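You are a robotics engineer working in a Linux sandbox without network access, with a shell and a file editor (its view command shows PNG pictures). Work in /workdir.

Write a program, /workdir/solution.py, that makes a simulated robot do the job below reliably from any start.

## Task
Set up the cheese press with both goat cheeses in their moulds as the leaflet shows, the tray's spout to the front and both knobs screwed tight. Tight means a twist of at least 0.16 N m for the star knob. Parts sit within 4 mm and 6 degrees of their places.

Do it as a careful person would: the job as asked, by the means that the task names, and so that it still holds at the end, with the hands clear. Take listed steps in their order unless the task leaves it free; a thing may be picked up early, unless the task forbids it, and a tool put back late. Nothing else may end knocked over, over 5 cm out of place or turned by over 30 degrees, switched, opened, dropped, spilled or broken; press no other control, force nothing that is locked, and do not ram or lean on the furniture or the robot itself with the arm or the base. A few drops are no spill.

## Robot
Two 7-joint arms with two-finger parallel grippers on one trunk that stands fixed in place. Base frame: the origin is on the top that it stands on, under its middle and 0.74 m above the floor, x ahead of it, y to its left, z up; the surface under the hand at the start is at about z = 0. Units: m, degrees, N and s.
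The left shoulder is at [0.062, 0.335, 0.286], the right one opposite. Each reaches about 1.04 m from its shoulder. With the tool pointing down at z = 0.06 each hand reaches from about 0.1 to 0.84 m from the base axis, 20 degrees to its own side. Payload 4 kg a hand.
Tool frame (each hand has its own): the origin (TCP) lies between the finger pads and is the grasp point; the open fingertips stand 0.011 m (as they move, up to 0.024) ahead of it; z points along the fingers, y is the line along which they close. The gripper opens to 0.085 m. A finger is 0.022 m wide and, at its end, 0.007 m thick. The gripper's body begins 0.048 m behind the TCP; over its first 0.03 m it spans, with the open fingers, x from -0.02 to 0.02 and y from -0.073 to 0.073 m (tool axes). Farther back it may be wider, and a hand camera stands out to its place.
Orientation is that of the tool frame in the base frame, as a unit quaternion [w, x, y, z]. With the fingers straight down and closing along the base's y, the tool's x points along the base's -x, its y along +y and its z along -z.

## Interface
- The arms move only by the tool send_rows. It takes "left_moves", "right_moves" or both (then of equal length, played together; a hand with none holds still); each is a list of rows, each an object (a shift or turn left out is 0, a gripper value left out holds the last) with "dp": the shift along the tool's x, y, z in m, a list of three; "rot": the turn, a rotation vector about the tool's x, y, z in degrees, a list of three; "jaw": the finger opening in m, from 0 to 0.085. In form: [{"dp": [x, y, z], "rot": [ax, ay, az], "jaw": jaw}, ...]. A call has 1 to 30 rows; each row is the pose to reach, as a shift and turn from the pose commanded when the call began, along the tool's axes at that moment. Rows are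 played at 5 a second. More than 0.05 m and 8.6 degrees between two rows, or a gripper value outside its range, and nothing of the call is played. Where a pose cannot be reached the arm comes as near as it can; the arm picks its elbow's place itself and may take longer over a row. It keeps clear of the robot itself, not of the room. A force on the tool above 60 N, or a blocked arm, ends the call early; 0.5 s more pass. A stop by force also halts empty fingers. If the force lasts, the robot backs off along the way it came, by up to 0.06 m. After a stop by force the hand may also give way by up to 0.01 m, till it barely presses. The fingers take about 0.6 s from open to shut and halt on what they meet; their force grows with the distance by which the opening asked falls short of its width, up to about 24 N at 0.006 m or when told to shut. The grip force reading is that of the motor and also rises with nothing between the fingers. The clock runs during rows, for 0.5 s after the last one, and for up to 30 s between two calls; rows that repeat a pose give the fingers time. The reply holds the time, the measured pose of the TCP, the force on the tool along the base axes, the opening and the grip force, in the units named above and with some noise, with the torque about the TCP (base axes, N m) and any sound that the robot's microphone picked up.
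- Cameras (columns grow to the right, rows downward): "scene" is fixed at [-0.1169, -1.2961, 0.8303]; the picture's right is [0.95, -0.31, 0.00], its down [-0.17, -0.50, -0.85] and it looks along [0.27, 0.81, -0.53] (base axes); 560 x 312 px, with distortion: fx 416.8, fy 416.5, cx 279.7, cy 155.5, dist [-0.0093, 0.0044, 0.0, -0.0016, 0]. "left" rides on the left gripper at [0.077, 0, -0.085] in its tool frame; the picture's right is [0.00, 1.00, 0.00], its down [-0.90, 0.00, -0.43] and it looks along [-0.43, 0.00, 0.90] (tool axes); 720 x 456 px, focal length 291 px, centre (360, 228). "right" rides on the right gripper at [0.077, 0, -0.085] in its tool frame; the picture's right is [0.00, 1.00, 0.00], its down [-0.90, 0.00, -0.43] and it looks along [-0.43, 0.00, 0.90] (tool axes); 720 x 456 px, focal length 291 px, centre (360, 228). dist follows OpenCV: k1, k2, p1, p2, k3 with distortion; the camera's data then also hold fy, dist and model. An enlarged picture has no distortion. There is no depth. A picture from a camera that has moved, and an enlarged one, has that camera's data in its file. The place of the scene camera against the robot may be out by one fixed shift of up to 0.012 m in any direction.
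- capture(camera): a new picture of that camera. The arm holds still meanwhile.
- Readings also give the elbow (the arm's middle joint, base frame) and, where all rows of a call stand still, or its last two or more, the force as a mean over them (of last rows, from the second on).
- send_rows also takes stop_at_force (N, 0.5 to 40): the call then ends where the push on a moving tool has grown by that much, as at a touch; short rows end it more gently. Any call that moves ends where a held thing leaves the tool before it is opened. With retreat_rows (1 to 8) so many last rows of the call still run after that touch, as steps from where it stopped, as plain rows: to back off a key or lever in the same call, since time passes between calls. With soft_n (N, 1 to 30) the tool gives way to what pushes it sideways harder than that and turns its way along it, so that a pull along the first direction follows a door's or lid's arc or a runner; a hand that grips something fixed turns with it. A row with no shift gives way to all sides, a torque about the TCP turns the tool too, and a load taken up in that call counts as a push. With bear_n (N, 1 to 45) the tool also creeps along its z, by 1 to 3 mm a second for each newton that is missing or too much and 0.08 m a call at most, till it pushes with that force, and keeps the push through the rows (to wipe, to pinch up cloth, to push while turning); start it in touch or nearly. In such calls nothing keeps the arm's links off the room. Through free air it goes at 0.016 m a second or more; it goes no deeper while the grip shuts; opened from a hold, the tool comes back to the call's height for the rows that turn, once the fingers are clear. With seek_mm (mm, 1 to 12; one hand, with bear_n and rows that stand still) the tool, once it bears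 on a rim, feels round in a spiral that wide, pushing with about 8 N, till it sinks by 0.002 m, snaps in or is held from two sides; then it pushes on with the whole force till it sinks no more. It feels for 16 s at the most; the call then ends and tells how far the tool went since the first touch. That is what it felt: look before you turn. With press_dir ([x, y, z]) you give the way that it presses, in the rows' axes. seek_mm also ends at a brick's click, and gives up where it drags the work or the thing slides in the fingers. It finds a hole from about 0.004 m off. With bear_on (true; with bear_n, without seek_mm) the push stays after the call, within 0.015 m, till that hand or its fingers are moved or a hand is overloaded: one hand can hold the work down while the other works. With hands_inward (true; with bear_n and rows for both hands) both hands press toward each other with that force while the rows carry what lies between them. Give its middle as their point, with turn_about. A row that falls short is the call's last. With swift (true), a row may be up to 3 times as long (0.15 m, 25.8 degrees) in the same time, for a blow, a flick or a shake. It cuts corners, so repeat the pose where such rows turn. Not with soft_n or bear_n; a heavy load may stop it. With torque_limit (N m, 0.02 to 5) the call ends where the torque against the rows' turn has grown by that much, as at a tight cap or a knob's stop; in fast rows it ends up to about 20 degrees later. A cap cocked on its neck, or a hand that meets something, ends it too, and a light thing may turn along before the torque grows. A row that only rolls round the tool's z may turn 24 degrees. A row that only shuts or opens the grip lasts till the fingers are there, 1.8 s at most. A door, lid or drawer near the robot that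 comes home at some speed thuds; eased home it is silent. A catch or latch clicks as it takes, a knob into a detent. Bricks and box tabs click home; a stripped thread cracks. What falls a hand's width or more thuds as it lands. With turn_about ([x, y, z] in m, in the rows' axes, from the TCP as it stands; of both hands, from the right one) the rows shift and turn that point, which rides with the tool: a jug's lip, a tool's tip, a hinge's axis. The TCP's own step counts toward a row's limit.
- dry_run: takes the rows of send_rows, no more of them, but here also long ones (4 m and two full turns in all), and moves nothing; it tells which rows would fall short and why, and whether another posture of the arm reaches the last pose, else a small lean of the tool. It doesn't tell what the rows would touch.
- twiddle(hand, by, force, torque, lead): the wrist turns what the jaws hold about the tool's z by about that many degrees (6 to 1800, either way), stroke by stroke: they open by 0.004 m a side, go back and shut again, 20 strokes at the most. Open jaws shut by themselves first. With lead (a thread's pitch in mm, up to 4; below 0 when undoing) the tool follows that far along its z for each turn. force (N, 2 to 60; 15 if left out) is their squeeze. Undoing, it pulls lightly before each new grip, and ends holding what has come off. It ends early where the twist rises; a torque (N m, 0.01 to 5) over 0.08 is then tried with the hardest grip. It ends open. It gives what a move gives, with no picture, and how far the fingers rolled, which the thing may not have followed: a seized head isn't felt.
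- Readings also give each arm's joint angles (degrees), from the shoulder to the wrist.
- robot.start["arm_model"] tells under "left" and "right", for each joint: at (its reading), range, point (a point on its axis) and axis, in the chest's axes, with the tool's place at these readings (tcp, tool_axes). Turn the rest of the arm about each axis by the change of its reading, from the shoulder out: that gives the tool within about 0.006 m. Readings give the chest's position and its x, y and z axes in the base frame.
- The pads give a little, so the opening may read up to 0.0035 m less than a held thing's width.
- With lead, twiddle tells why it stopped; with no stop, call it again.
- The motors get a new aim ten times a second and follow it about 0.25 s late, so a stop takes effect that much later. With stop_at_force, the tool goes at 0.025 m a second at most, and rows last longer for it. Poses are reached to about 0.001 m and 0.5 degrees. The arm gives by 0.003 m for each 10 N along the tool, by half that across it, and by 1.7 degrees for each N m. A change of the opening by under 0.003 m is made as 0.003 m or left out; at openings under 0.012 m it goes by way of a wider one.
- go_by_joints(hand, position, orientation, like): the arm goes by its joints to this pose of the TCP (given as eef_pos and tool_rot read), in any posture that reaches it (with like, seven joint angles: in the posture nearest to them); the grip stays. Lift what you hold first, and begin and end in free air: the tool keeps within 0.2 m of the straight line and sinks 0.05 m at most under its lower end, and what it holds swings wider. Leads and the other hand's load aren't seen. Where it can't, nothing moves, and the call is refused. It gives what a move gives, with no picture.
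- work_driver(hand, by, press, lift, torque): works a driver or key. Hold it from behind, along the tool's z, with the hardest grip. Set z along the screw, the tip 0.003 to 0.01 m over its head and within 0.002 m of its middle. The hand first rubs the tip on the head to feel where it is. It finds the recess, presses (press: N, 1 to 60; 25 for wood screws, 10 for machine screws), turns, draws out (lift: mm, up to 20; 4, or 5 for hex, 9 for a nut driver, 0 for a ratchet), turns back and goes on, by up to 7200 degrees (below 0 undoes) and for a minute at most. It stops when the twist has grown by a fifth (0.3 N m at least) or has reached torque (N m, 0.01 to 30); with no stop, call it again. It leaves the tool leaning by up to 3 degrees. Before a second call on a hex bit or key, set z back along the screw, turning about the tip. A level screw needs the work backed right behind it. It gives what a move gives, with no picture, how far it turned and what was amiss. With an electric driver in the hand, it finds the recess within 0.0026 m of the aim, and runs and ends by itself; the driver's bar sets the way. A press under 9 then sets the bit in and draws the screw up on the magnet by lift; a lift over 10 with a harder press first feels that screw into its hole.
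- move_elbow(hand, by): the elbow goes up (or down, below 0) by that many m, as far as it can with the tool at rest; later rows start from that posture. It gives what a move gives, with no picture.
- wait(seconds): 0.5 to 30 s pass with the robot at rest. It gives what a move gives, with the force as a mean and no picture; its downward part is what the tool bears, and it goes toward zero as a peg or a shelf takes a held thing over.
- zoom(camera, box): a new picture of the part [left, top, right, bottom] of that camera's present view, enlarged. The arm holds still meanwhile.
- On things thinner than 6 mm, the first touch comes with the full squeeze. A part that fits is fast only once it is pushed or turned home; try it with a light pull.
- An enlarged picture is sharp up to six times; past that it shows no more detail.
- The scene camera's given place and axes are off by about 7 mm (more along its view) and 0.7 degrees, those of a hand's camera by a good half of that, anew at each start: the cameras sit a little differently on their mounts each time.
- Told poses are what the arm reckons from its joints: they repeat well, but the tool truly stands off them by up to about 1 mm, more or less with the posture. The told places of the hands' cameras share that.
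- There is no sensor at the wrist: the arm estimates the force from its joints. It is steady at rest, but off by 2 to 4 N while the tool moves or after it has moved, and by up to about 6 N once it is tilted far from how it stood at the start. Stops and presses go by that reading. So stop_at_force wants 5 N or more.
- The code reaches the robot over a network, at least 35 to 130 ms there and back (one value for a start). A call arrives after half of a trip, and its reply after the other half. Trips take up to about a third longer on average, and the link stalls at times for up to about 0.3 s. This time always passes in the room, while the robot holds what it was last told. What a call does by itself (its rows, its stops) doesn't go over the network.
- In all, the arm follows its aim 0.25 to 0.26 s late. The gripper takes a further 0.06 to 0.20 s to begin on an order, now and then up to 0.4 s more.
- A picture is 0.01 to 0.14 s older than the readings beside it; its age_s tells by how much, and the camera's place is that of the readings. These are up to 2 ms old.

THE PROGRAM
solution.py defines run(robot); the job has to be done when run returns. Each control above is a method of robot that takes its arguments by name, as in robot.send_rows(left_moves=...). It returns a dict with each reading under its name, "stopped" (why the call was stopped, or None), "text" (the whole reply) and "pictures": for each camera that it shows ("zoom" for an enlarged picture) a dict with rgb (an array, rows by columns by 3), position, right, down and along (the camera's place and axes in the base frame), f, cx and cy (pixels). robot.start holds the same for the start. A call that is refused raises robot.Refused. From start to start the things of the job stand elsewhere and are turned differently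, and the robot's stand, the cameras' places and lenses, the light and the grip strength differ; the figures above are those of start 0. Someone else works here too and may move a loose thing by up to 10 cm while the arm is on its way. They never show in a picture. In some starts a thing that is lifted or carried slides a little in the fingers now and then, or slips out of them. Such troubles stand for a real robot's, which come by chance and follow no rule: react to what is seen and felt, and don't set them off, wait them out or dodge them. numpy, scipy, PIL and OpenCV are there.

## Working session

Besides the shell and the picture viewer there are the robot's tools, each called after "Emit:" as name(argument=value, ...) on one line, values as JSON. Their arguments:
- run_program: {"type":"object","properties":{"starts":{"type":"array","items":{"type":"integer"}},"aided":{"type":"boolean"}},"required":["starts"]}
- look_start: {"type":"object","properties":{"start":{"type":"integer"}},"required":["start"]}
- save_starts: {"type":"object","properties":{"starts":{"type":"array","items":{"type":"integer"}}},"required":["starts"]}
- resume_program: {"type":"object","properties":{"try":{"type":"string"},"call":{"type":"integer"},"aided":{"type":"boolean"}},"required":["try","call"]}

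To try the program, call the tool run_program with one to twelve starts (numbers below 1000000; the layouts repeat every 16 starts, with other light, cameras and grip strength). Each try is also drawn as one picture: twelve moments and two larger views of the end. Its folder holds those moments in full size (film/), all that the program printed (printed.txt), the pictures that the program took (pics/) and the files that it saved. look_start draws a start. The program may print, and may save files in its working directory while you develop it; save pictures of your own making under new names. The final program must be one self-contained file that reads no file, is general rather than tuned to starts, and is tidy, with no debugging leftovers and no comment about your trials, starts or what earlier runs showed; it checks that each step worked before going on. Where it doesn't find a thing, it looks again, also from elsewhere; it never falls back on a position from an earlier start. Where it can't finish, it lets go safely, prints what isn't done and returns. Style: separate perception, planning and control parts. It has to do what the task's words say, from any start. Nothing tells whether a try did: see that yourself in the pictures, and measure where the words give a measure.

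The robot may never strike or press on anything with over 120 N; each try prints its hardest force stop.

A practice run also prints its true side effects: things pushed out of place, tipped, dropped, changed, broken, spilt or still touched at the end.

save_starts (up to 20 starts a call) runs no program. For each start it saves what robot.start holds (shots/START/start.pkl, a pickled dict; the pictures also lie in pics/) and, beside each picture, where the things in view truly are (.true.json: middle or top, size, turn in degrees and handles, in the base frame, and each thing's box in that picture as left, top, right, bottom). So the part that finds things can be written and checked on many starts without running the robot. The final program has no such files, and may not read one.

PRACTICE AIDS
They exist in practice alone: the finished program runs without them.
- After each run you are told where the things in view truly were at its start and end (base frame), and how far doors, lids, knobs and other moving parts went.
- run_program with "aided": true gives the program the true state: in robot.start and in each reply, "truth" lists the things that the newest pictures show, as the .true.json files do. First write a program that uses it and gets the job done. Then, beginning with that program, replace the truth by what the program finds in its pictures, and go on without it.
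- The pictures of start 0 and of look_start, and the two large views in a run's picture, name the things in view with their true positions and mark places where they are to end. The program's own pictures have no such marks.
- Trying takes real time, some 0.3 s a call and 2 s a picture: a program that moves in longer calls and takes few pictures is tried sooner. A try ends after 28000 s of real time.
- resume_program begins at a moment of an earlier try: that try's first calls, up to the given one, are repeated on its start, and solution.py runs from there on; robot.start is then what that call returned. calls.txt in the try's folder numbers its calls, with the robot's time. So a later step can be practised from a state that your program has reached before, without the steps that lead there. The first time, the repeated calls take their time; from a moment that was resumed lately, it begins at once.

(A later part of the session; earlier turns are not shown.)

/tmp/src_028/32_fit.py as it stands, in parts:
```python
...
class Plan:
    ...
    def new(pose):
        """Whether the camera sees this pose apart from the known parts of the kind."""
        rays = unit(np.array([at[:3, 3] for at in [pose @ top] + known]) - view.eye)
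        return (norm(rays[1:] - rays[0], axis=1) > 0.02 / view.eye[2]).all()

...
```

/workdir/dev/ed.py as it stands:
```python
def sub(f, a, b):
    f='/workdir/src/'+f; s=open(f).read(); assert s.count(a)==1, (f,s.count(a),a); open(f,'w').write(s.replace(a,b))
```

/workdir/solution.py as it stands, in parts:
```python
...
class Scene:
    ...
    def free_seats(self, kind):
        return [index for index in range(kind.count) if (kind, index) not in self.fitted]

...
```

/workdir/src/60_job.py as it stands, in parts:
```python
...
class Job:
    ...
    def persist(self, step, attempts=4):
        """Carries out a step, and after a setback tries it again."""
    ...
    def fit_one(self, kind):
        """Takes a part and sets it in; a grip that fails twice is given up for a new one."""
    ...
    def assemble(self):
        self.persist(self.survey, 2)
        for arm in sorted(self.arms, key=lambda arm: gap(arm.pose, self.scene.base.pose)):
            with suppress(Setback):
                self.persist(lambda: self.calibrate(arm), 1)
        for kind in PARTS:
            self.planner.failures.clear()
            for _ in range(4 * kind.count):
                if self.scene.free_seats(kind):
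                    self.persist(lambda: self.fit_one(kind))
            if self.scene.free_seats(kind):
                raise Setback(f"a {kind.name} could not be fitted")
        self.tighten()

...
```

View /workdir/dev/a.png

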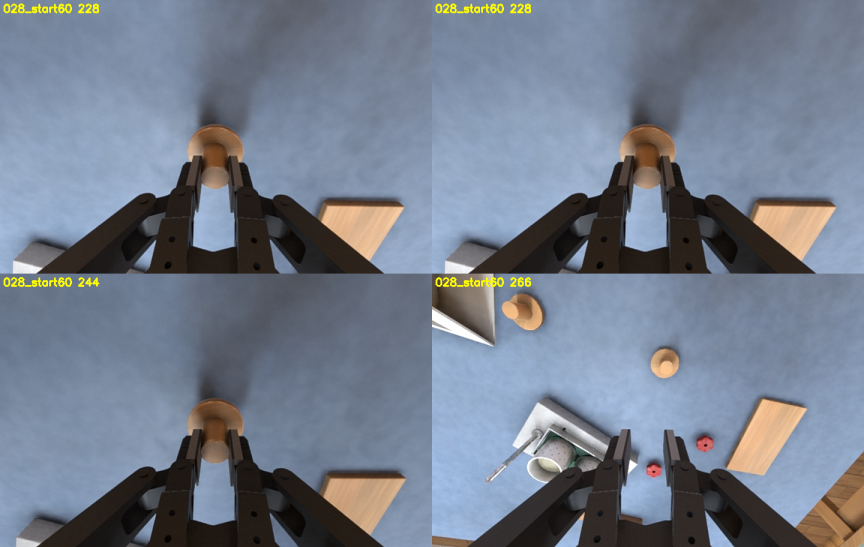

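```bash
cd /workdir && python3 - <<'EOF'
exec(open('/workdir/dev/ed.py').read())
sub('60_job.py','''            for _ in range(4 * kind.count):
                if self.scene.free_seats(kind):
                    self.persist(lambda: self.fit_one(kind))
''','''            for _ in range(6 + 2 * kind.count):
                if self.scene.free_seats(kind):
                    self.persist(lambda: self.fit_one(kind), 6)
''')
EOF
./build.sh final && python3 dev/lint.py; awk 'length>100' solution.py; grep -n -i "_dbg\|pickle\|open(\|truth\|imwrite\|start [0-9]\|trial\|earlier run\|debug\|TODO" solution.py; grep -n "print(" solution.py; python3 -m pyflakes solution.py 2>/dev/null | head; sed -n '/^def settle/,/^def overlap/p;/^def detect_perched/,/^# ---/p' solution.py; sed -n '/    def absorb(self, view):/,/    def find_leaflet/p' solution.py; md5sum solution.py; rm -rf /tmp/src_029; cp -r src /tmp/src_029
```

```text
2352 solution.py
undefined set()
unused []
attrs? ['Refused', 'append', 'pop', 'remove', 'update']
1533:    def in_the_open(self, pose):
1552:        return sorted((spot for spot in spots if self.in_the_open(spot)
1564:            if (arm.reach.margin(pose) > 0.01 and self.in_the_open(pose) and not arm.load
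1577:            if (arm.reach.margin(pose) > 0.01 and self.in_the_open(pose) and not arm.load
2349:        print(f"Not done ({setback}): {', '.join(job.left_undone())}.")
2351:        print("The press is set up and both knobs are tight.")
def settle(view, thing, others=(), doubt=3.0):
    """Fits a thing at rest, whose place is `doubt` mm unsure; None if it is not borne out."""
    kind, z = thing.kind, thing.pose[2, 3]
    depth, lean = (0.6 if view.camera.calibrated else 4.0), 0.15
    swing = np.degrees(doubt / kind.radius) if kind.period or thing.lying else 0.01
    foot = levelled(thing.pose, z)
    pivot = thing.middle if thing.lying else foot
    if thing.perched:
        depth, lean, pivot = 4.0, 4.0, thing.pose @ upright(z=kind.outline[0] * MM)
    result = fit(view, [thing], (doubt, doubt, depth, lean, lean, swing), others, pivot)
    support = result.support / (1 - kind.faint)
    colour = colour_share(view, thing.at(result.pose), others)
    if thing.lying and thing.merit and support > 0.6:  # its ends lie in the shade
        colour = max(colour, 0.6)
    if support < 0.48 or result.visible < 0.25 or colour < 0.5:
        return None
    middle = carry(result.pose, (0, 0, kind.outline[0] * MM))
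    slide = (view.eye - middle) * (z - result.pose[2, 3]) / (view.eye[2] - middle[2])
    resting = levelled(shifted(result.pose, slide), z) @ inv(foot) @ thing.pose
    return Thing(kind, result.pose if thing.perched else resting,
                 support * min(result.visible + 0.2, 1) * min(colour + 0.25, 1))


def overlap(first, second):
def detect_perched(plan, kind, props, fixtures):
    """The part of this kind, if any, that a picture shows resting on the props; as a list."""
    view, others, top = plan.view, props + fixtures, upright(z=kind.outline[0] * MM)
    spots = np.c_[plan.spots.reshape(-1, 2), np.full(plan.spots.size // 2, 0.01)]
    allowed = np.min([prop.distance(spots) for prop in props], axis=0) < 0.04
    allowed = allowed.reshape(plan.spots.shape[:2])
    levels = {0.015} | {round(prop.pose[2, 3] + prop.kind.outline[0] * MM, 3) for prop in props
                        if prop.perched or prop.kind is BASE}
    known = [thing.pose @ top for thing in others if thing.kind is kind]

    def new(pose):
        """Whether the camera sees this pose apart from the known parts of the kind."""
        rays = unit(np.array([at[:3, 3] for at in [pose @ top] + known]) - view.eye)
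        return (norm(rays[1:] - rays[0], axis=1) > 0.02 / view.eye[2]).all()

    def credible(thing):
        """Whether it shows well and rests on a prop, neither afloat nor sunk in."""
        room = min(prop.distance(thing.body).min() for prop in props)
        return (thing.merit > 0.57 and -0.006 < room < 0.008 and min(thing.body[:, 2]) > -0.005
                and colour_share(view, thing, others) > 0.8 and view.shows(thing.body).mean() > 0.8)

    fits = [fit(view, [Thing(kind, pose)], (3, 3, 5, 4, 4, 3), others, pose @ top)
            for level in levels for pose in plan.proposals(kind, level, allowed) if new(pose)]
    fits.sort(key=lambda result: -result.support * min(result.visible + 0.2, 1))
    leans = [top @ frame(rotation=turn(lean)) @ inv(top)
             for lean in [(0, 0, 0)] + ring(10, 0, 6) + ring(20, 0, 10)]
    found = [Thing(kind, result.pose @ lean) for result, lean in product(fits[:3], leans)]
    for _ in range(2):
        found = filter(None, (settle(view, thing, others) for thing in found))
        found = sorted(found, key=lambda thing: -thing.merit)[:8]
    return [thing for thing in found if thing.perched and new(thing.pose) and credible(thing)][:1]


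# ----------------------------------------------------------------------------
    def absorb(self, view):
        """Takes in a picture from well above the table."""
        self.table.absorb(view, self.fixtures + self.press)
        self.find_leaflet(view)
        plan = plan_of(view, self.table, 0.003)
        if self.front_known:
            self.track_press(view)
        else:
            for base in (detect(plan, BASE, self.table, self.fixtures) + self.press)[:1]:
                self.read_front(view, base)
        standing = self.fixtures + self.press
        self.loose = [thing for thing in (self.review(view, thing) for thing in self.loose)
                      if thing and (thing.perched
                                    or not any(overlap(thing, other) for other in standing))]
        for kind in PARTS:
            if not self.enough(kind, GOOD):
                self.admit(detect(plan, kind, self.table, standing, kind in self.upset))
            if not self.enough(kind, SURE) and kind in self.upset and view.camera.calibrated:
                self.find_astray(plan, kind)

    def find_astray(self, plan, kind):
        """Looks for a fallen part in the moulds, and on or against the press or another part."""
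        in_mould = SEATS[kind][0] is MOULD and not self.enough(kind)
        for index in self.free_seats(kind) if in_mould else ():
            seated = Thing(kind, self.seat(kind, index))
            seen = settle(plan.view, seated, self.things(), 1.0)
            if seen and sits(seated, seen.pose) and abs(seen.pose - seated.pose)[2, 3] < 0.005:
                self.fitted[kind, index] = seated
                return
        doubtful = [thing for thing in self.of_kind(kind) if thing.merit < SURE]
        props = self.things(*self.fixtures, *doubtful)
        self.admit(detect_perched(plan, kind, props, self.fixtures))

    def admit(self, found):
        """Takes in parts, each in place of those that it overlaps and is better seen than."""
        for new in found:
            rivals = [old for old in self.loose if overlap(old, new)
                      and (old.kind is new.kind or not (old.perched or new.perched))]
            if all(new.merit > old.merit for old in rivals):
                self.loose = [old for old in self.loose if old not in rivals] + [new]

    def find_leaflet(self, view):
56e7a31ec2fba35e256cab2e4dade0d8  solution.py
```

Emit:
run_program(starts=[64,65,66,67,70,71,72,74,75,76,78,79])

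```text
start 64: the program ran to its end; ended at 913 s after 435 calls; force stops 0; side effects: none; picture: runs/029_start64/film.png
truly, at the start (base frame, m): press base middle [0.321, -0.188, 0.076], turned 87.0 degrees; whey tray middle [0.406, 0.039, 0.009], turned -100.0 degrees; drain plate middle [0.495, -0.209, 0.014], turned -12.0 degrees; cheese mould middle [0.209, 0.083, 0.028], turned 110.0 degrees; wooden follower middle [0.384, -0.409, 0.022], turned 27.0 degrees; cheese mould middle [0.289, 0.177, 0.028], turned -61.0 degrees; fresh goat cheese middle [0.3, -0.602, 0.027], turned -97.0 degrees; wooden follower middle [0.506, -0.45, 0.022], turned 32.0 degrees; press beam middle [0.127, -0.19, 0.009], turned -144.0 degrees; star knob middle [0.286, -0.401, 0.009], turned 161.0 degrees; star knob middle [0.202, -0.454, 0.009], turned -115.0 degrees; leaflet middle [0.612, 0.147, 0.133], turned -87.0 degrees
truly, at the end (base frame, m): press base middle [0.319, -0.189, 0.076], turned 86.0 degrees; whey tray middle [0.336, -0.19, 0.04], turned 86.0 degrees; drain plate middle [0.32, -0.188, 0.049], turned 86.0 degrees; cheese mould middle [0.323, -0.154, 0.069], turned 61.0 degrees; wooden follower middle [0.324, -0.154, 0.097], turned 98.0 degrees; cheese mould middle [0.318, -0.223, 0.069], turned -126.0 degrees; wooden follower middle [0.319, -0.222, 0.097], turned 102.0 degrees; press beam middle [0.319, -0.189, 0.128], turned 86.0 degrees; star knob middle [0.325, -0.104, 0.147], turned -92.0 degrees; star knob middle [0.314, -0.274, 0.147], turned 16.0 degrees
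The press is set up and both knobs are tight.

start 65: the program ran to its end; ended at 760 s after 457 calls; force stops 0; side effects: none; picture: runs/029_start65/film.png
truly, at the start (base frame, m): press base middle [0.361, 0.196, 0.076], turned -132.0 degrees; whey tray middle [0.586, 0.309, 0.009], turned 107.0 degrees; drain plate middle [0.456, 0.509, 0.014], turned -58.0 degrees; cheese mould middle [0.642, 0.538, 0.028], turned -128.0 degrees; fresh goat cheese middle [0.195, -0.101, 0.027], turned -70.0 degrees; wooden follower middle [0.083, 0.049, 0.022], turned -18.0 degrees; cheese mould middle [0.772, 0.365, 0.028], turned -124.0 degrees; fresh goat cheese middle [0.247, -0.181, 0.027], turned -136.0 degrees; wooden follower middle [0.509, 0.039, 0.022], turned 178.0 degrees; press beam middle [0.253, 0.34, 0.009], turned -171.0 degrees; star knob middle [0.251, 0.01, 0.009], turned 140.0 degrees; star knob middle [0.165, 0.012, 0.009], turned 60.0 degrees; small cheese board middle [0.215, -0.149, 0.005], turned -136.0 degrees
truly, at the end (base frame, m): press base middle [0.361, 0.196, 0.076], turned -132.0 degrees; whey tray middle [0.349, 0.206, 0.04], turned -132.0 degrees; drain plate middle [0.362, 0.195, 0.049], turned -132.0 degrees; cheese mould middle [0.386, 0.221, 0.069], turned -126.0 degrees; wooden follower middle [0.386, 0.222, 0.097], turned 0.0 degrees; cheese mould middle [0.339, 0.169, 0.069], turned 135.0 degrees; fresh goat cheese middle [0.339, 0.168, 0.058], turned -44.0 degrees; wooden follower middle [0.444, 0.128, 0.018], turned -97.0 degrees; press beam middle [0.253, 0.34, 0.009], turned -171.0 degrees; star knob middle [0.251, 0.01, 0.009], turned 140.0 degrees; star knob middle [0.165, 0.012, 0.009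], turned 60.0 degrees; small cheese board middle [0.215, -0.149, 0.005], turned -136.0 degrees
Not done (no follower was found within reach): follower not fitted, beam not fitted, knob not fitted, knob not fitted, knobs not tight.

start 66: the program ran to its end; ended at 903 s after 401 calls; force stops 0; side effects: none; picture: runs/029_start66/film.png
truly, at the start (base frame, m): press base middle [0.296, -0.069, 0.076], turned -164.0 degrees; whey tray middle [0.423, 0.158, 0.009], turned -76.0 degrees; drain plate middle [0.21, 0.15, 0.014], turned 155.0 degrees; cheese mould middle [0.287, 0.321, 0.028], turned -85.0 degrees; fresh goat cheese middle [0.213, -0.513, 0.027], turned -95.0 degrees; wooden follower middle [0.482, -0.014, 0.022], turned -66.0 degrees; cheese mould middle [0.443, 0.321, 0.028], turned -57.0 degrees; fresh goat cheese middle [0.285, -0.498, 0.027], turned -95.0 degrees; wooden follower middle [0.496, -0.141, 0.022], turned -171.0 degrees; press beam middle [0.175, -0.286, 0.009], turned 69.0 degrees; star knob middle [0.406, -0.296, 0.009], turned -109.0 degrees; star knob middle [0.277, -0.242, 0.009], turned -120.0 degrees; leaflet middle [0.653, 0.132, 0.133], turned -94.0 degrees
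truly, at the end (base frame, m): press base middle [0.296, -0.069, 0.076], turned -164.0 degrees; whey tray middle [0.291, -0.054, 0.04], turned -164.0 degrees; drain plate middle [0.296, -0.069, 0.049], turned -164.0 degrees; cheese mould middle [0.263, -0.078, 0.069], turned -113.0 degrees; wooden follower middle [0.33, -0.06, 0.097], turned -50.0 degrees; cheese mould middle [0.33, -0.06, 0.069], turned -86.0 degrees; wooden follower middle [0.263, -0.078, 0.097], turned -154.0 degrees; press beam middle [0.296, -0.07, 0.128], turned 16.0 degrees; star knob middle [0.377, -0.046, 0.147], turned -100.0 degrees; star knob middle [0.214, -0.092, 0.147], turned -27.0 degrees; leaflet middle [0.653, 0.132, 0.133], turned -94.0 degrees; small cheese board middle [0.258, -0.517, 0.005], turned -95.0 degrees
The press is set up and both knobs are tight.

start 67: the program ran to its end; ended at 811 s after 382 calls; force stops 0; side effects: none; picture: runs/029_start67/film.png
truly, at the start (base frame, m): press base middle [0.409, -0.125, 0.076], turned -93.0 degrees; whey tray middle [0.448, 0.111, 0.009], turned -83.0 degrees; drain plate middle [0.189, -0.046, 0.014], turned -22.0 degrees; cheese mould middle [0.312, 0.103, 0.028], turned -124.0 degrees; fresh goat cheese middle [0.274, -0.543, 0.027], turned -98.0 degrees; wooden follower middle [0.537, -0.122, 0.022], turned 63.0 degrees; cheese mould middle [0.319, 0.212, 0.028], turned -97.0 degrees; fresh goat cheese middle [0.363, -0.555, 0.027], turned -98.0 degrees; wooden follower middle [0.602, -0.361, 0.022], turned 134.0 degrees; press beam middle [0.224, -0.257, 0.009], turned 110.0 degrees; star knob middle [0.453, -0.297, 0.009], turned -59.0 degrees; star knob middle [0.465, -0.43,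 0.009], turned -125.0 degrees; leaflet middle [0.684, 0.16, 0.133], turned -81.0 degrees; small cheese board middle [0.318, -0.549, 0.005], turned -98.0 degrees
truly, at the end (base frame, m): press base middle [0.409, -0.125, 0.076], turned -93.0 degrees; whey tray middle [0.393, -0.124, 0.04], turned -92.0 degrees; drain plate middle [0.409, -0.124, 0.049], turned -93.0 degrees; cheese mould middle [0.411, -0.089, 0.069], turned -129.0 degrees; wooden follower middle [0.409, -0.159, 0.097], turned 75.0 degrees; cheese mould middle [0.408, -0.159, 0.069], turned -129.0 degrees; wooden follower middle [0.411, -0.089, 0.097], turned -169.0 degrees; press beam middle [0.41, -0.125, 0.128], turned 87.0 degrees; star knob middle [0.405, -0.21, 0.147], turned 29.0 degrees; star knob middle [0.413, -0.04, 0.147], turned 0.0 degrees; leaflet middle [0.684, 0.16, 0.133], turned -81.0 degrees; small cheese board middle [0.318, -0.549, 0.005], turned -98.0 degrees
The press is set up and both knobs are tight.

start 70: the program ran to its end; ended at 799 s after 393 calls; force stops 0; side effects: none; picture: runs/029_start70/film.png
truly, at the start (base frame, m): press base middle [0.392, 0.122, 0.076], turned -133.0 degrees; whey tray middle [0.567, 0.244, 0.009], turned -139.0 degrees; drain plate middle [0.475, 0.417, 0.014], turned -39.0 degrees; cheese mould middle [0.624, 0.472, 0.028], turned -130.0 degrees; fresh goat cheese middle [0.066, -0.098, 0.027], turned -142.0 degrees; wooden follower middle [0.268, -0.196, 0.022], turned -139.0 degrees; cheese mould middle [0.692, 0.378, 0.028], turned 179.0 degrees; fresh goat cheese middle [0.121, -0.169, 0.027], turned -142.0 degrees; wooden follower middle [0.527, 0.08, 0.022], turned 46.0 degrees; press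 beam middle [0.322, 0.287, 0.009], turned -161.0 degrees; star knob middle [0.204, 0.042, 0.009], turned -137.0 degrees; star knob middle [0.212, -0.104, 0.009], turned -164.0 degrees; small cheese board middle [0.094, -0.134, 0.005], turned -142.0 degrees
truly, at the end (base frame, m): press base middle [0.392, 0.122, 0.076], turned -133.0 degrees; whey tray middle [0.38, 0.134, 0.04], turned -133.0 degrees; drain plate middle [0.393, 0.122, 0.049], turned -133.0 degrees; cheese mould middle [0.417, 0.148, 0.069], turned -129.0 degrees; wooden follower middle [0.37, 0.096, 0.097], turned -62.0 degrees; cheese mould middle [0.37, 0.096, 0.069], turned 92.0 degrees; wooden follower middle [0.417, 0.148, 0.097], turned 63.0 degrees; press beam middle [0.393, 0.122, 0.128], turned -133.0 degrees; star knob middle [0.451, 0.184, 0.147], turned -69.0 degrees; star knob middle [0.334, 0.06, 0.147], turned -171.0 degrees; leaflet middle [0.814, 0.123, 0.133], turned -143.0 degrees
The press is set up and both knobs are tight.

start 71: the program ran to its end; ended at 867 s after 404 calls; force stops 0; side effects: none; picture: runs/029_start71/film.png
truly, at the start (base frame, m): press base middle [0.235, -0.158, 0.076], turned -110.0 degrees; whey tray middle [0.405, 0.05, 0.009], turned -89.0 degrees; drain plate middle [0.174, 0.077, 0.014], turned 96.0 degrees; cheese mould middle [0.28, 0.209, 0.028], turned 109.0 degrees; fresh goat cheese middle [0.369, -0.566, 0.027], turned -111.0 degrees; wooden follower middle [0.501, -0.321, 0.022], turned -159.0 degrees; cheese mould middle [0.294, 0.096, 0.028], turned -9.0 degrees; fresh goat cheese middle [0.453, -0.598, 0.027], turned -111.0 degrees; wooden follower middle [0.448, -0.412, 0.022], turned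 -166.0 degrees; press beam middle [0.415, -0.223, 0.009], turned 87.0 degrees; star knob middle [0.306, -0.363, 0.009], turned -29.0 degrees; star knob middle [0.22, -0.405, 0.009], turned -103.0 degrees; leaflet middle [0.6, 0.183, 0.133], turned -93.0 degrees; small cheese board middle [0.411, -0.582, 0.005], turned -111.0 degrees
truly, at the end (base frame, m): press base middle [0.235, -0.158, 0.076], turned -110.0 degrees; whey tray middle [0.22, -0.153, 0.04], turned -110.0 degrees; drain plate middle [0.235, -0.159, 0.049], turned 70.0 degrees; cheese mould middle [0.223, -0.193, 0.069], turned 31.0 degrees; wooden follower middle [0.224, -0.192, 0.097], turned -64.0 degrees; cheese mould middle [0.247, -0.125, 0.069], turned -14.0 degrees; wooden follower middle [0.247, -0.126, 0.097], turned -36.0 degrees; press beam middle [0.235, -0.158, 0.128], turned 70.0 degrees; star knob middle [0.265, -0.078, 0.147], turned 59.0 degrees; star knob middle [0.206, -0.238, 0.147], turned -2.0 degrees; leaflet middle [0.6, 0.183, 0.133], turned -93.0 degrees
The press is set up and both knobs are tight.

start 72: the program ran to its end; ended at 910 s after 474 calls; force stops 0; side effects: none; picture: runs/029_start72/film.png
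truly, at the start (base frame, m): press base middle [0.386, 0.076, 0.076], turned -44.0 degrees; whey tray middle [0.579, 0.178, 0.009], turned -135.0 degrees; drain plate middle [0.426, 0.28, 0.014], turned -50.0 degrees; cheese mould middle [0.602, 0.447, 0.028], turned -126.0 degrees; fresh goat cheese middle [0.159, -0.198, 0.027], turned -121.0 degrees; wooden follower middle [0.444, -0.113, 0.022], turned -156.0 degrees; cheese mould middle [0.558, 0.307, 0.028], turned 51.0 degrees; fresh goat cheese middle [0.236, -0.244, 0.027], turned -121.0 degrees; wooden follower middle [-0.02, -0.152, 0.022], turned -153.0 degrees; press beam middle [0.167, 0.273, 0.009], turned 63.0 degrees; star knob middle [0.257, -0.054, 0.009], turned 111.0 degrees; star knob middle [0.213, 0.0, 0.009], turned 7.0 degrees; leaflet middle [0.736, 0.063, 0.133], turned -141.0 degrees
truly, at the end (base frame, m): press base middle [0.386, 0.076, 0.076], turned -44.0 degrees; whey tray middle [0.376, 0.064, 0.04], turned -44.0 degrees; drain plate middle [0.387, 0.075, 0.049], turned -44.0 degrees; cheese mould middle [0.412, 0.05, 0.069], turned 175.0 degrees; wooden follower middle [0.411, 0.05, 0.097], turned -156.0 degrees; cheese mould middle [0.361, 0.099, 0.069], turned 21.0 degrees; wooden follower middle [0.362, 0.098, 0.097], turned -92.0 degrees; press beam middle [0.387, 0.076, 0.128], turned 135.0 degrees; star knob middle [0.447, 0.017, 0.147], turned -11.0 degrees; star knob middle [0.325, 0.135, 0.147], turned 36.0 degrees; small cheese board middle [0.197, -0.221, 0.005], turned -121.0 degrees
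The press is set up and both knobs are tight.

start 74: the program ran to its end; ended at 828 s after 389 calls; force stops 0; side effects: none; picture: runs/029_start74/film.png
truly, at the start (base frame, m): press base middle [0.57, -0.203, 0.076], turned 179.0 degrees; whey tray middle [0.494, -0.008, 0.009], turned 76.0 degrees; drain plate middle [0.225, 0.171, 0.014], turned 119.0 degrees; cheese mould middle [0.343, 0.201, 0.028], turned -80.0 degrees; fresh goat cheese middle [0.307, -0.546, 0.027], turned 29.0 degrees; wooden follower middle [0.309, -0.369, 0.022], turned -164.0 degrees; cheese mould middle [0.457, 0.246, 0.028], turned -36.0 degrees; fresh goat cheese middle [0.38, -0.593, 0.027], turned -112.0 degrees; wooden follower middle [0.569, -0.375, 0.022], turned -159.0 degrees; press beam middle [0.251, -0.043, 0.009], turned -26.0 degrees; star knob middle [0.272, -0.241, 0.009], turned 42.0 degrees; star knob middle [0.405, -0.375, 0.009], turned -104.0 degrees; leaflet middle [0.697, 0.161, 0.133], turned -86.0 degrees
truly, at the end (base frame, m): press base middle [0.57, -0.203, 0.076], turned 179.0 degrees; whey tray middle [0.57, -0.187, 0.04], turned 179.0 degrees; drain plate middle [0.57, -0.203, 0.049], turned 178.0 degrees; cheese mould middle [0.606, -0.204, 0.069], turned -126.0 degrees; wooden follower middle [0.536, -0.201, 0.097], turned -151.0 degrees; cheese mould middle [0.535, -0.201, 0.069], turned -69.0 degrees; wooden follower middle [0.606, -0.205, 0.097], turned -145.0 degrees; press beam middle [0.57, -0.203, 0.128], turned -2.0 degrees; star knob middle [0.655, -0.205, 0.147], turned 17.0 degrees; star knob middle [0.485, -0.201, 0.147], turned -88.0 degrees; leaflet middle [0.697, 0.161, 0.133], turned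 -86.0 degrees
The press is set up and both knobs are tight.

start 75: the program ran to its end; ended at 830 s after 414 calls; force stops 0; side effects: none; picture: runs/029_start75/film.png
truly, at the start (base frame, m): press base middle [0.484, 0.143, 0.076], turned -19.0 degrees; whey tray middle [0.667, 0.264, 0.009], turned -49.0 degrees; drain plate middle [0.342, 0.37, 0.014], turned 170.0 degrees; cheese mould middle [0.621, 0.536, 0.028], turned -133.0 degrees; fresh goat cheese middle [0.079, -0.072, 0.027], turned 16.0 degrees; wooden follower middle [0.442, -0.199, 0.022], turned -21.0 degrees; cheese mould middle [0.695, 0.437, 0.028], turned -172.0 degrees; fresh goat cheese middle [0.173, -0.14, 0.027], turned 58.0 degrees; wooden follower middle [0.351, -0.06, 0.022], turned -63.0 degrees; press beam middle [0.183, 0.208, 0.009], turned -9.0 degrees; star knob middle [0.361, 0.055, 0.009], turned 179.0 degrees; star knob middle [0.25, -0.088, 0.009], turned -138.0 degrees; small cheese board middle [0.118, -0.124, 0.005], turned -125.0 degrees
truly, at the end (base frame, m): press base middle [0.484, 0.143, 0.076], turned -19.0 degrees; whey tray middle [0.479, 0.127, 0.04], turned -19.0 degrees; drain plate middle [0.485, 0.142, 0.049], turned -19.0 degrees; cheese mould middle [0.518, 0.131, 0.069], turned 178.0 degrees; wooden follower middle [0.518, 0.131, 0.097], turned 10.0 degrees; cheese mould middle [0.453, 0.154, 0.069], turned -177.0 degrees; wooden follower middle [0.453, 0.153, 0.097], turned -24.0 degrees; press beam middle [0.483, 0.143, 0.128], turned -19.0 degrees; star knob middle [0.403, 0.17, 0.147], turned 146.0 degrees; star knob middle [0.564, 0.115, 0.147], turned -95.0 degrees
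The press is set up and both knobs are tight.

start 76: the program ran to its end; ended at 847 s after 393 calls; force stops 0; side effects: none; picture: runs/029_start76/film.png
truly, at the start (base frame, m): press base middle [0.385, -0.168, 0.076], turned -117.0 degrees; whey tray middle [0.391, 0.068, 0.009], turned -87.0 degrees; drain plate middle [0.206, 0.154, 0.014], turned -67.0 degrees; cheese mould middle [0.337, 0.241, 0.028], turned 17.0 degrees; fresh goat cheese middle [0.443, -0.553, 0.027], turned -90.0 degrees; wooden follower middle [0.583, -0.095, 0.022], turned -23.0 degrees; cheese mould middle [0.434, 0.204, 0.028], turned -124.0 degrees; fresh goat cheese middle [0.533, -0.553, 0.027], turned -90.0 degrees; wooden follower middle [0.665, -0.367, 0.022], turned -79.0 degrees; press beam middle [0.164, -0.245, 0.009], turned -96.0 degrees; star knob middle [0.362, -0.34, 0.009], turned -49.0 degrees; star knob middle [0.458, -0.431, 0.009], turned -105.0 degrees; leaflet middle [0.69, 0.186, 0.133], turned -97.0 degrees; small cheese board middle [0.488, -0.553, 0.005], turned -90.0 degrees
truly, at the end (base frame, m): press base middle [0.385, -0.168, 0.076], turned -117.0 degrees; whey tray middle [0.371, -0.161, 0.04], turned -117.0 degrees; drain plate middle [0.386, -0.169, 0.049], turned -117.0 degrees; cheese mould middle [0.371, -0.201, 0.069], turned -54.0 degrees; wooden follower middle [0.403, -0.137, 0.097], turned -80.0 degrees; cheese mould middle [0.403, -0.138, 0.069], turned -75.0 degrees; wooden follower middle [0.371, -0.201, 0.097], turned -62.0 degrees; press beam middle [0.385, -0.168, 0.128], turned -117.0 degrees; star knob middle [0.423, -0.092, 0.147], turned -24.0 degrees; star knob middle [0.346, -0.244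, 0.147], turned -23.0 degrees
The press is set up and both knobs are tight.

start 78: the program ran to its end; ended at 911 s after 436 calls; force stops 0; side effects: none; picture: runs/029_start78/film.png
truly, at the start (base frame, m): press base middle [0.373, -0.236, 0.076], turned -88.0 degrees; whey tray middle [0.416, 0.025, 0.009], turned -102.0 degrees; drain plate middle [0.229, 0.014, 0.014], turned -34.0 degrees; cheese mould middle [0.307, 0.268, 0.028], turned -115.0 degrees; fresh goat cheese middle [0.326, -0.654, 0.027], turned -61.0 degrees; wooden follower middle [0.531, -0.276, 0.022], turned -65.0 degrees; cheese mould middle [0.41, 0.214, 0.028], turned -27.0 degrees; fresh goat cheese middle [0.413, -0.596, 0.027], turned 85.0 degrees; wooden follower middle [0.243, -0.37, 0.022], turned -19.0 degrees; press beam middle [0.106, -0.206, 0.009], turned -5.0 degrees; star knob middle [0.259, -0.286, 0.009], turned 47.0 degrees; star knob middle [0.349, -0.482, 0.009], turned -62.0 degrees; leaflet middle [0.628, 0.155, 0.133], turned -94.0 degrees
truly, at the end (base frame, m): press base middle [0.373, -0.236, 0.076], turned -88.0 degrees; whey tray middle [0.357, -0.236, 0.04], turned -88.0 degrees; drain plate middle [0.374, -0.235, 0.049], turned 92.0 degrees; cheese mould middle [0.376, -0.27, 0.069], turned 113.0 degrees; wooden follower middle [0.373, -0.199, 0.097], turned -34.0 degrees; cheese mould middle [0.373, -0.2, 0.069], turned -130.0 degrees; wooden follower middle [0.377, -0.27, 0.097], turned 43.0 degrees; press beam middle [0.373, -0.236, 0.128], turned -88.0 degrees; star knob middle [0.376, -0.321, 0.147], turned 156.0 degrees; star knob middle [0.369, -0.151, 0.147], turned 67.0 degrees
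The press is set up and both knobs are tight.

start 79: the program ran to its end; ended at 852 s after 399 calls; force stops 0; side effects: none; picture: runs/029_start79/film.png
truly, at the start (base frame, m): press base middle [0.38, -0.135, 0.076], turned -87.0 degrees; whey tray middle [0.434, 0.105, 0.009], turned -82.0 degrees; drain plate middle [0.159, 0.068, 0.014], turned 78.0 degrees; cheese mould middle [0.239, 0.243, 0.028], turned -112.0 degrees; fresh goat cheese middle [0.399, -0.592, 0.027], turned 84.0 degrees; wooden follower middle [0.526, -0.222, 0.022], turned 107.0 degrees; cheese mould middle [0.449, 0.281, 0.028], turned -64.0 degrees; fresh goat cheese middle [0.497, -0.597, 0.027], turned 29.0 degrees; wooden follower middle [0.259, -0.409, 0.022], turned 116.0 degrees; press beam middle [0.185, -0.169, 0.009], turned -30.0 degrees; star knob middle [0.466, -0.328, 0.009], turned -105.0 degrees; star knob middle [0.411, -0.436, 0.009], turned -12.0 degrees; leaflet middle [0.665, 0.22, 0.133], turned -93.0 degrees
truly, at the end (base frame, m): press base middle [0.38, -0.135, 0.076], turned -87.0 degrees; whey tray middle [0.363, -0.136, 0.04], turned -87.0 degrees; drain plate middle [0.38, -0.136, 0.049], turned 92.0 degrees; cheese mould middle [0.379, -0.101, 0.069], turned -126.0 degrees; wooden follower middle [0.38, -0.1, 0.097], turned 124.0 degrees; cheese mould middle [0.382, -0.17, 0.069], turned -137.0 degrees; wooden follower middle [0.381, -0.17, 0.097], turned -167.0 degrees; press beam middle [0.379, -0.135, 0.128], turned -87.0 degrees; star knob middle [0.375, -0.05, 0.147], turned -9.0 degrees; star knob middle [0.385, -0.22, 0.147], turned 96.0 degrees
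The press is set up and both knobs are tight.
```

```bash
cd /workdir; md5sum solution.py; ls runs/029_start65; ls runs/029_start65/pics | wc -l; cat runs/029_start65/printed.txt; wc -l runs/029_start65/calls.txt; for d in runs/029_*; do echo $d $(grep -ci "left the tool\|leaves the tool\|slip" $d/calls.txt) $(grep -ci thud $d/calls.txt); done
```

```text
56e7a31ec2fba35e256cab2e4dade0d8  solution.py
calls.txt
film
film.png
pics
printed.txt
solution.py
232
Not done (no follower was found within reach): follower not fitted, beam not fitted, knob not fitted, knob not fitted, knobs not tight.
457 runs/029_start65/calls.txt
runs/029_start64 0 0
runs/029_start65 0 0
runs/029_start66 0 0
runs/029_start67 0 0
runs/029_start70 0 0
runs/029_start71 0 0
runs/029_start72 0 0
runs/029_start74 0 0
runs/029_start75 0 0
runs/029_start76 0 0
runs/029_start78 0 0
runs/029_start79 0 0
```

View /workdir/runs/029_start65/film.png

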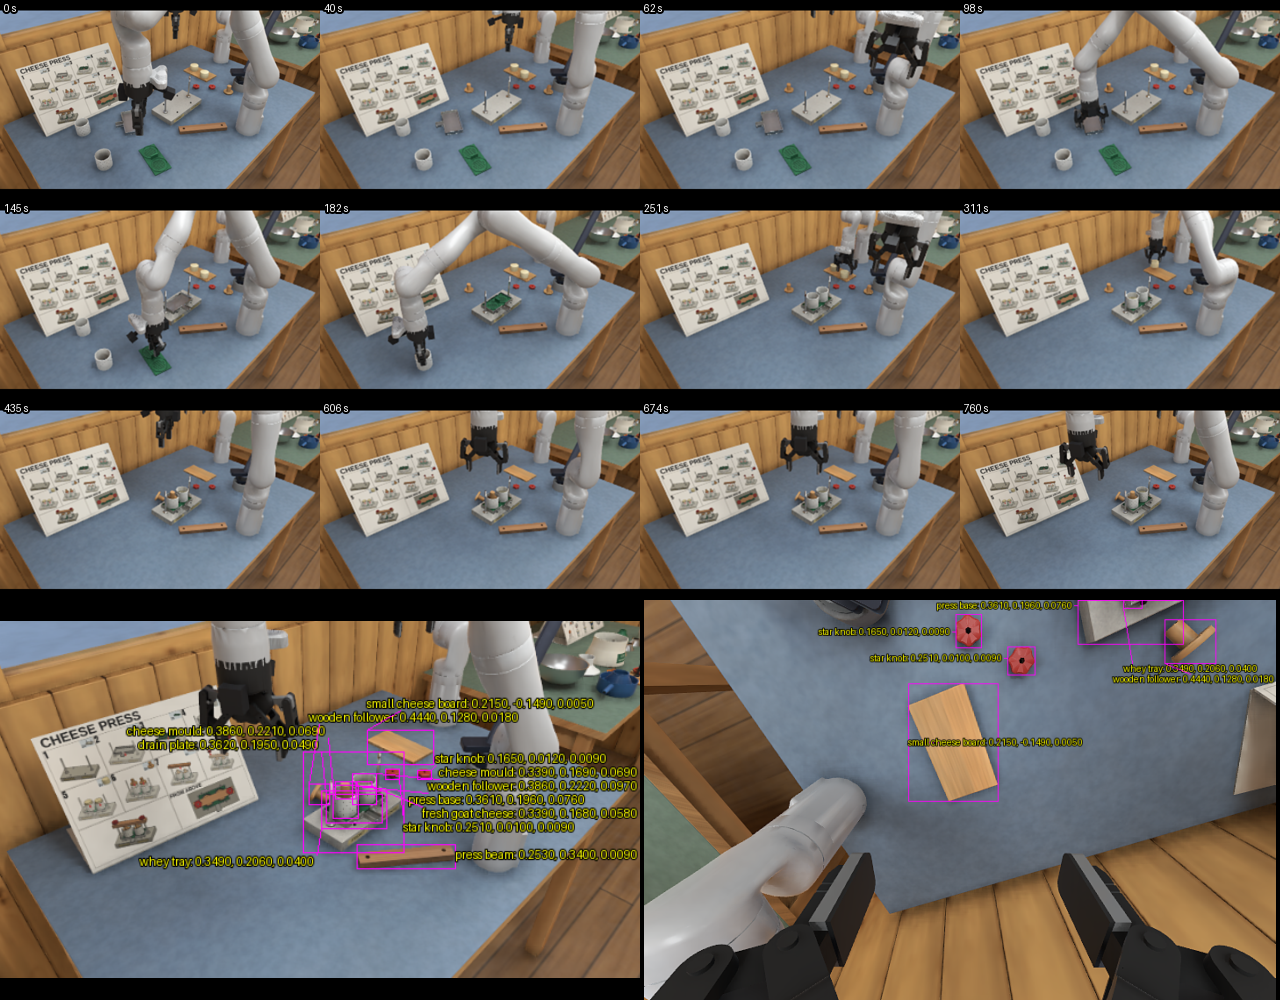

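```bash
cd /workdir; head -20 runs/029_start65/calls.txt | cut -c1-220; echo ...; cut -d' ' -f4- runs/029_start65/calls.txt | cut -c1-60 | sort | uniq -c | sort -rn | head -20; awk 'NR>=215 && NR<=330' runs/029_start65/calls.txt | cut -c1-200
```

```text
1 7.0 s dry_run
2 9.8 s send_rows
3 9.8 s capture
4 12.9 s dry_run
5 15.8 s send_rows
6 15.9 s capture
7 20.6 s dry_run
8 24.0 s send_rows
9 24.0 s capture
10 25.2 s dry_run
11 26.8 s send_rows
12 28.3 s send_rows
13 30.1 s send_rows
14 31.8 s send_rows
15 33.6 s send_rows
16 33.6 s dry_run
17 36.4 s send_rows
18 36.5 s capture
19 39.8 s send_rows
20 39.9 s capture
...
    262 send_rows
    113 capture
     78 dry_run
      3 move_elbow
      1 go_by_joints
215 323.0 s send_rows
216 324.2 s send_rows
217 325.6 s send_rows
218 325.6 s capture
219 327.6 s dry_run
220 330.7 s send_rows
221 330.8 s capture
222 334.7 s send_rows
223 334.7 s capture
224 335.8 s send_rows
225 338.3 s send_rows
226 339.3 s send_rows
227 340.2 s send_rows
228 341.2 s send_rows
229 342.5 s send_rows
230 344.9 s send_rows
231 344.9 s capture
232 345.2 s dry_run
233 348.2 s send_rows
234 349.4 s send_rows
235 349.4 s capture
236 351.6 s dry_run
237 355.2 s send_rows
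238 355.2 s capture
239 360.1 s send_rows
240 360.2 s capture
241 361.2 s send_rows
242 363.8 s send_rows
243 364.7 s send_rows
244 366.1 s send_rows
245 368.4 s send_rows
246 368.5 s capture
247 369.5 s dry_run
248 375.1 s send_rows
249 375.1 s capture
250 377.2 s send_rows
251 379.8 s send_rows
252 381.0 s send_rows
253 382.7 s send_rows
254 383.4 s dry_run
255 385.2 s send_rows
256 385.3 s capture
257 390.2 s send_rows
258 390.2 s capture
259 391.3 s send_rows
260 393.9 s send_rows
261 394.8 s send_rows
262 396.2 s send_rows
263 398.5 s send_rows
264 398.6 s capture
265 398.9 s dry_run
266 404.4 s send_rows
267 404.5 s capture
268 405.8 s send_rows
269 407.3 s send_rows
270 407.4 s capture
271 408.7 s send_rows
272 409.6 s send_rows
273 410.6 s send_rows
274 413.1 s send_rows
275 414.6 s send_rows
276 416.0 s send_rows
277 416.1 s capture
278 417.1 s dry_run
279 420.5 s send_rows
280 420.7 s capture
281 425.3 s move_elbow
282 425.4 s dry_run
283 427.9 s send_rows
284 430.2 s send_rows
285 432.3 s send_rows
286 434.1 s send_rows
287 435.4 s send_rows
288 435.5 s capture
289 436.8 s dry_run
290 439.3 s send_rows
291 439.4 s capture
292 441.0 s dry_run
293 443.2 s send_rows
294 443.2 s capture
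295 444.7 s dry_run
296 447.6 s send_rows
297 447.7 s capture
298 452.8 s dry_run
299 454.5 s send_rows
300 455.3 s send_rows
301 455.3 s capture
302 458.6 s dry_run
303 462.5 s send_rows
304 462.6 s capture
305 465.0 s dry_run
306 466.8 s send_rows
307 468.5 s send_rows
308 470.1 s send_rows
309 471.2 s send_rows
310 471.3 s capture
311 472.9 s dry_run
312 474.3 s send_rows
313 474.3 s capture
314 479.1 s dry_run
315 481.7 s send_rows
316 481.8 s capture
317 487.2 s dry_run
318 488.7 s send_rows
319 490.4 s send_rows
320 491.9 s send_rows
321 492.9 s send_rows
322 493.0 s capture
323 496.8 s dry_run
324 500.0 s send_rows
325 500.1 s capture
326 507.5 s go_by_joints
327 507.6 s dry_run
328 509.5 s send_rows
329 510.9 s send_rows
330 510.9 s capture
```

```bash
cd /workdir; ls runs/029_start65/pics | grep png | tr '\n' ' '; cat runs/029_start65/pics/$(ls runs/029_start65/pics | grep json | sed -n 60p)
```

```text
000_left.png 000_right.png 000_scene.png 004_left.png 008_right.png 012_left.png 023_left.png 026_left.png 028_left.png 031_left.png 044_right.png 049_right.png 053_right.png 056_right.png 066_left.png 068_left.png 078_left.png 082_left.png 086_left.png 088_left.png 095_left.png 099_left.png 102_left.png 108_left.png 111_left.png 114_left.png 121_left.png 124_left.png 128_left.png 133_left.png 137_left.png 139_left.png 146_left.png 149_left.png 153_left.png 158_left.png 162_left.png 164_left.png 171_left.png 174_left.png 177_left.png 183_left.png 192_right.png 194_right.png 203_right.png 206_right.png 210_right.png 217_right.png 231_left.png 233_left.png 241_left.png 246_left.png 249_left.png 254_left.png 258_left.png 260_left.png 268_left.png 273_left.png 276_left.png 278_left.png 285_left.png 288_left.png 295_left.png 298_left.png 304_left.png 307_left.png 310_left.png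 318_left.png 321_left.png 330_right.png 333_left.png 336_left.png 339_left.png 343_right.png 347_left.png 353_right.png 356_right.png 359_left.png 366_right.png 369_left.png 374_right.png 378_left.png 381_left.png 385_right.png 388_right.png 393_left.png 396_left.png 400_right.png 403_left.png 409_right.png 412_left.png 417_right.png 420_right.png 423_left.png 430_right.png 433_left.png 437_right.png 441_left.png 444_left.png 448_right.png 451_right.png 454_left.png 458_left.png 462_right.png 465_left.png 468_left.png 475_right.png 480_right.png 483_right.png 486_left.png 491_right.png 494_left.png 498_right.png 501_left.png 505_left.png 509_right.png {"position": [0.1742, 0.0476, 0.1548], "right": [0.0003, -1.0, 0.0056], "down": [-0.8347, 0.0028, 0.5509], "along": [-0.5509, -0.005, -0.8347], "f": 290.8, "cx": 360.0, "cy": 228.0, "age_s": 0.046}
```

```bash
cd /workdir; python3 - <<'E'
from PIL import Image, ImageDraw
d='runs/029_start65/pics/'
n=['288_left','295_left','298_left','304_left','307_left','310_left','318_left','321_left','330_right','333_left','336_left','339_left']
W,H=480,304
im=Image.new('RGB',(W*3,H*4))
for i,k in enumerate(n):
    p=Image.open(d+k+'.png').convert('RGB').resize((W,H)); ImageDraw.Draw(p).text((4,4),k,fill='yellow'); im.paste(p,(i%3*W,i//3*H))
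im.save('/tmp/s65.png')
E
```

```text
(no output)
```

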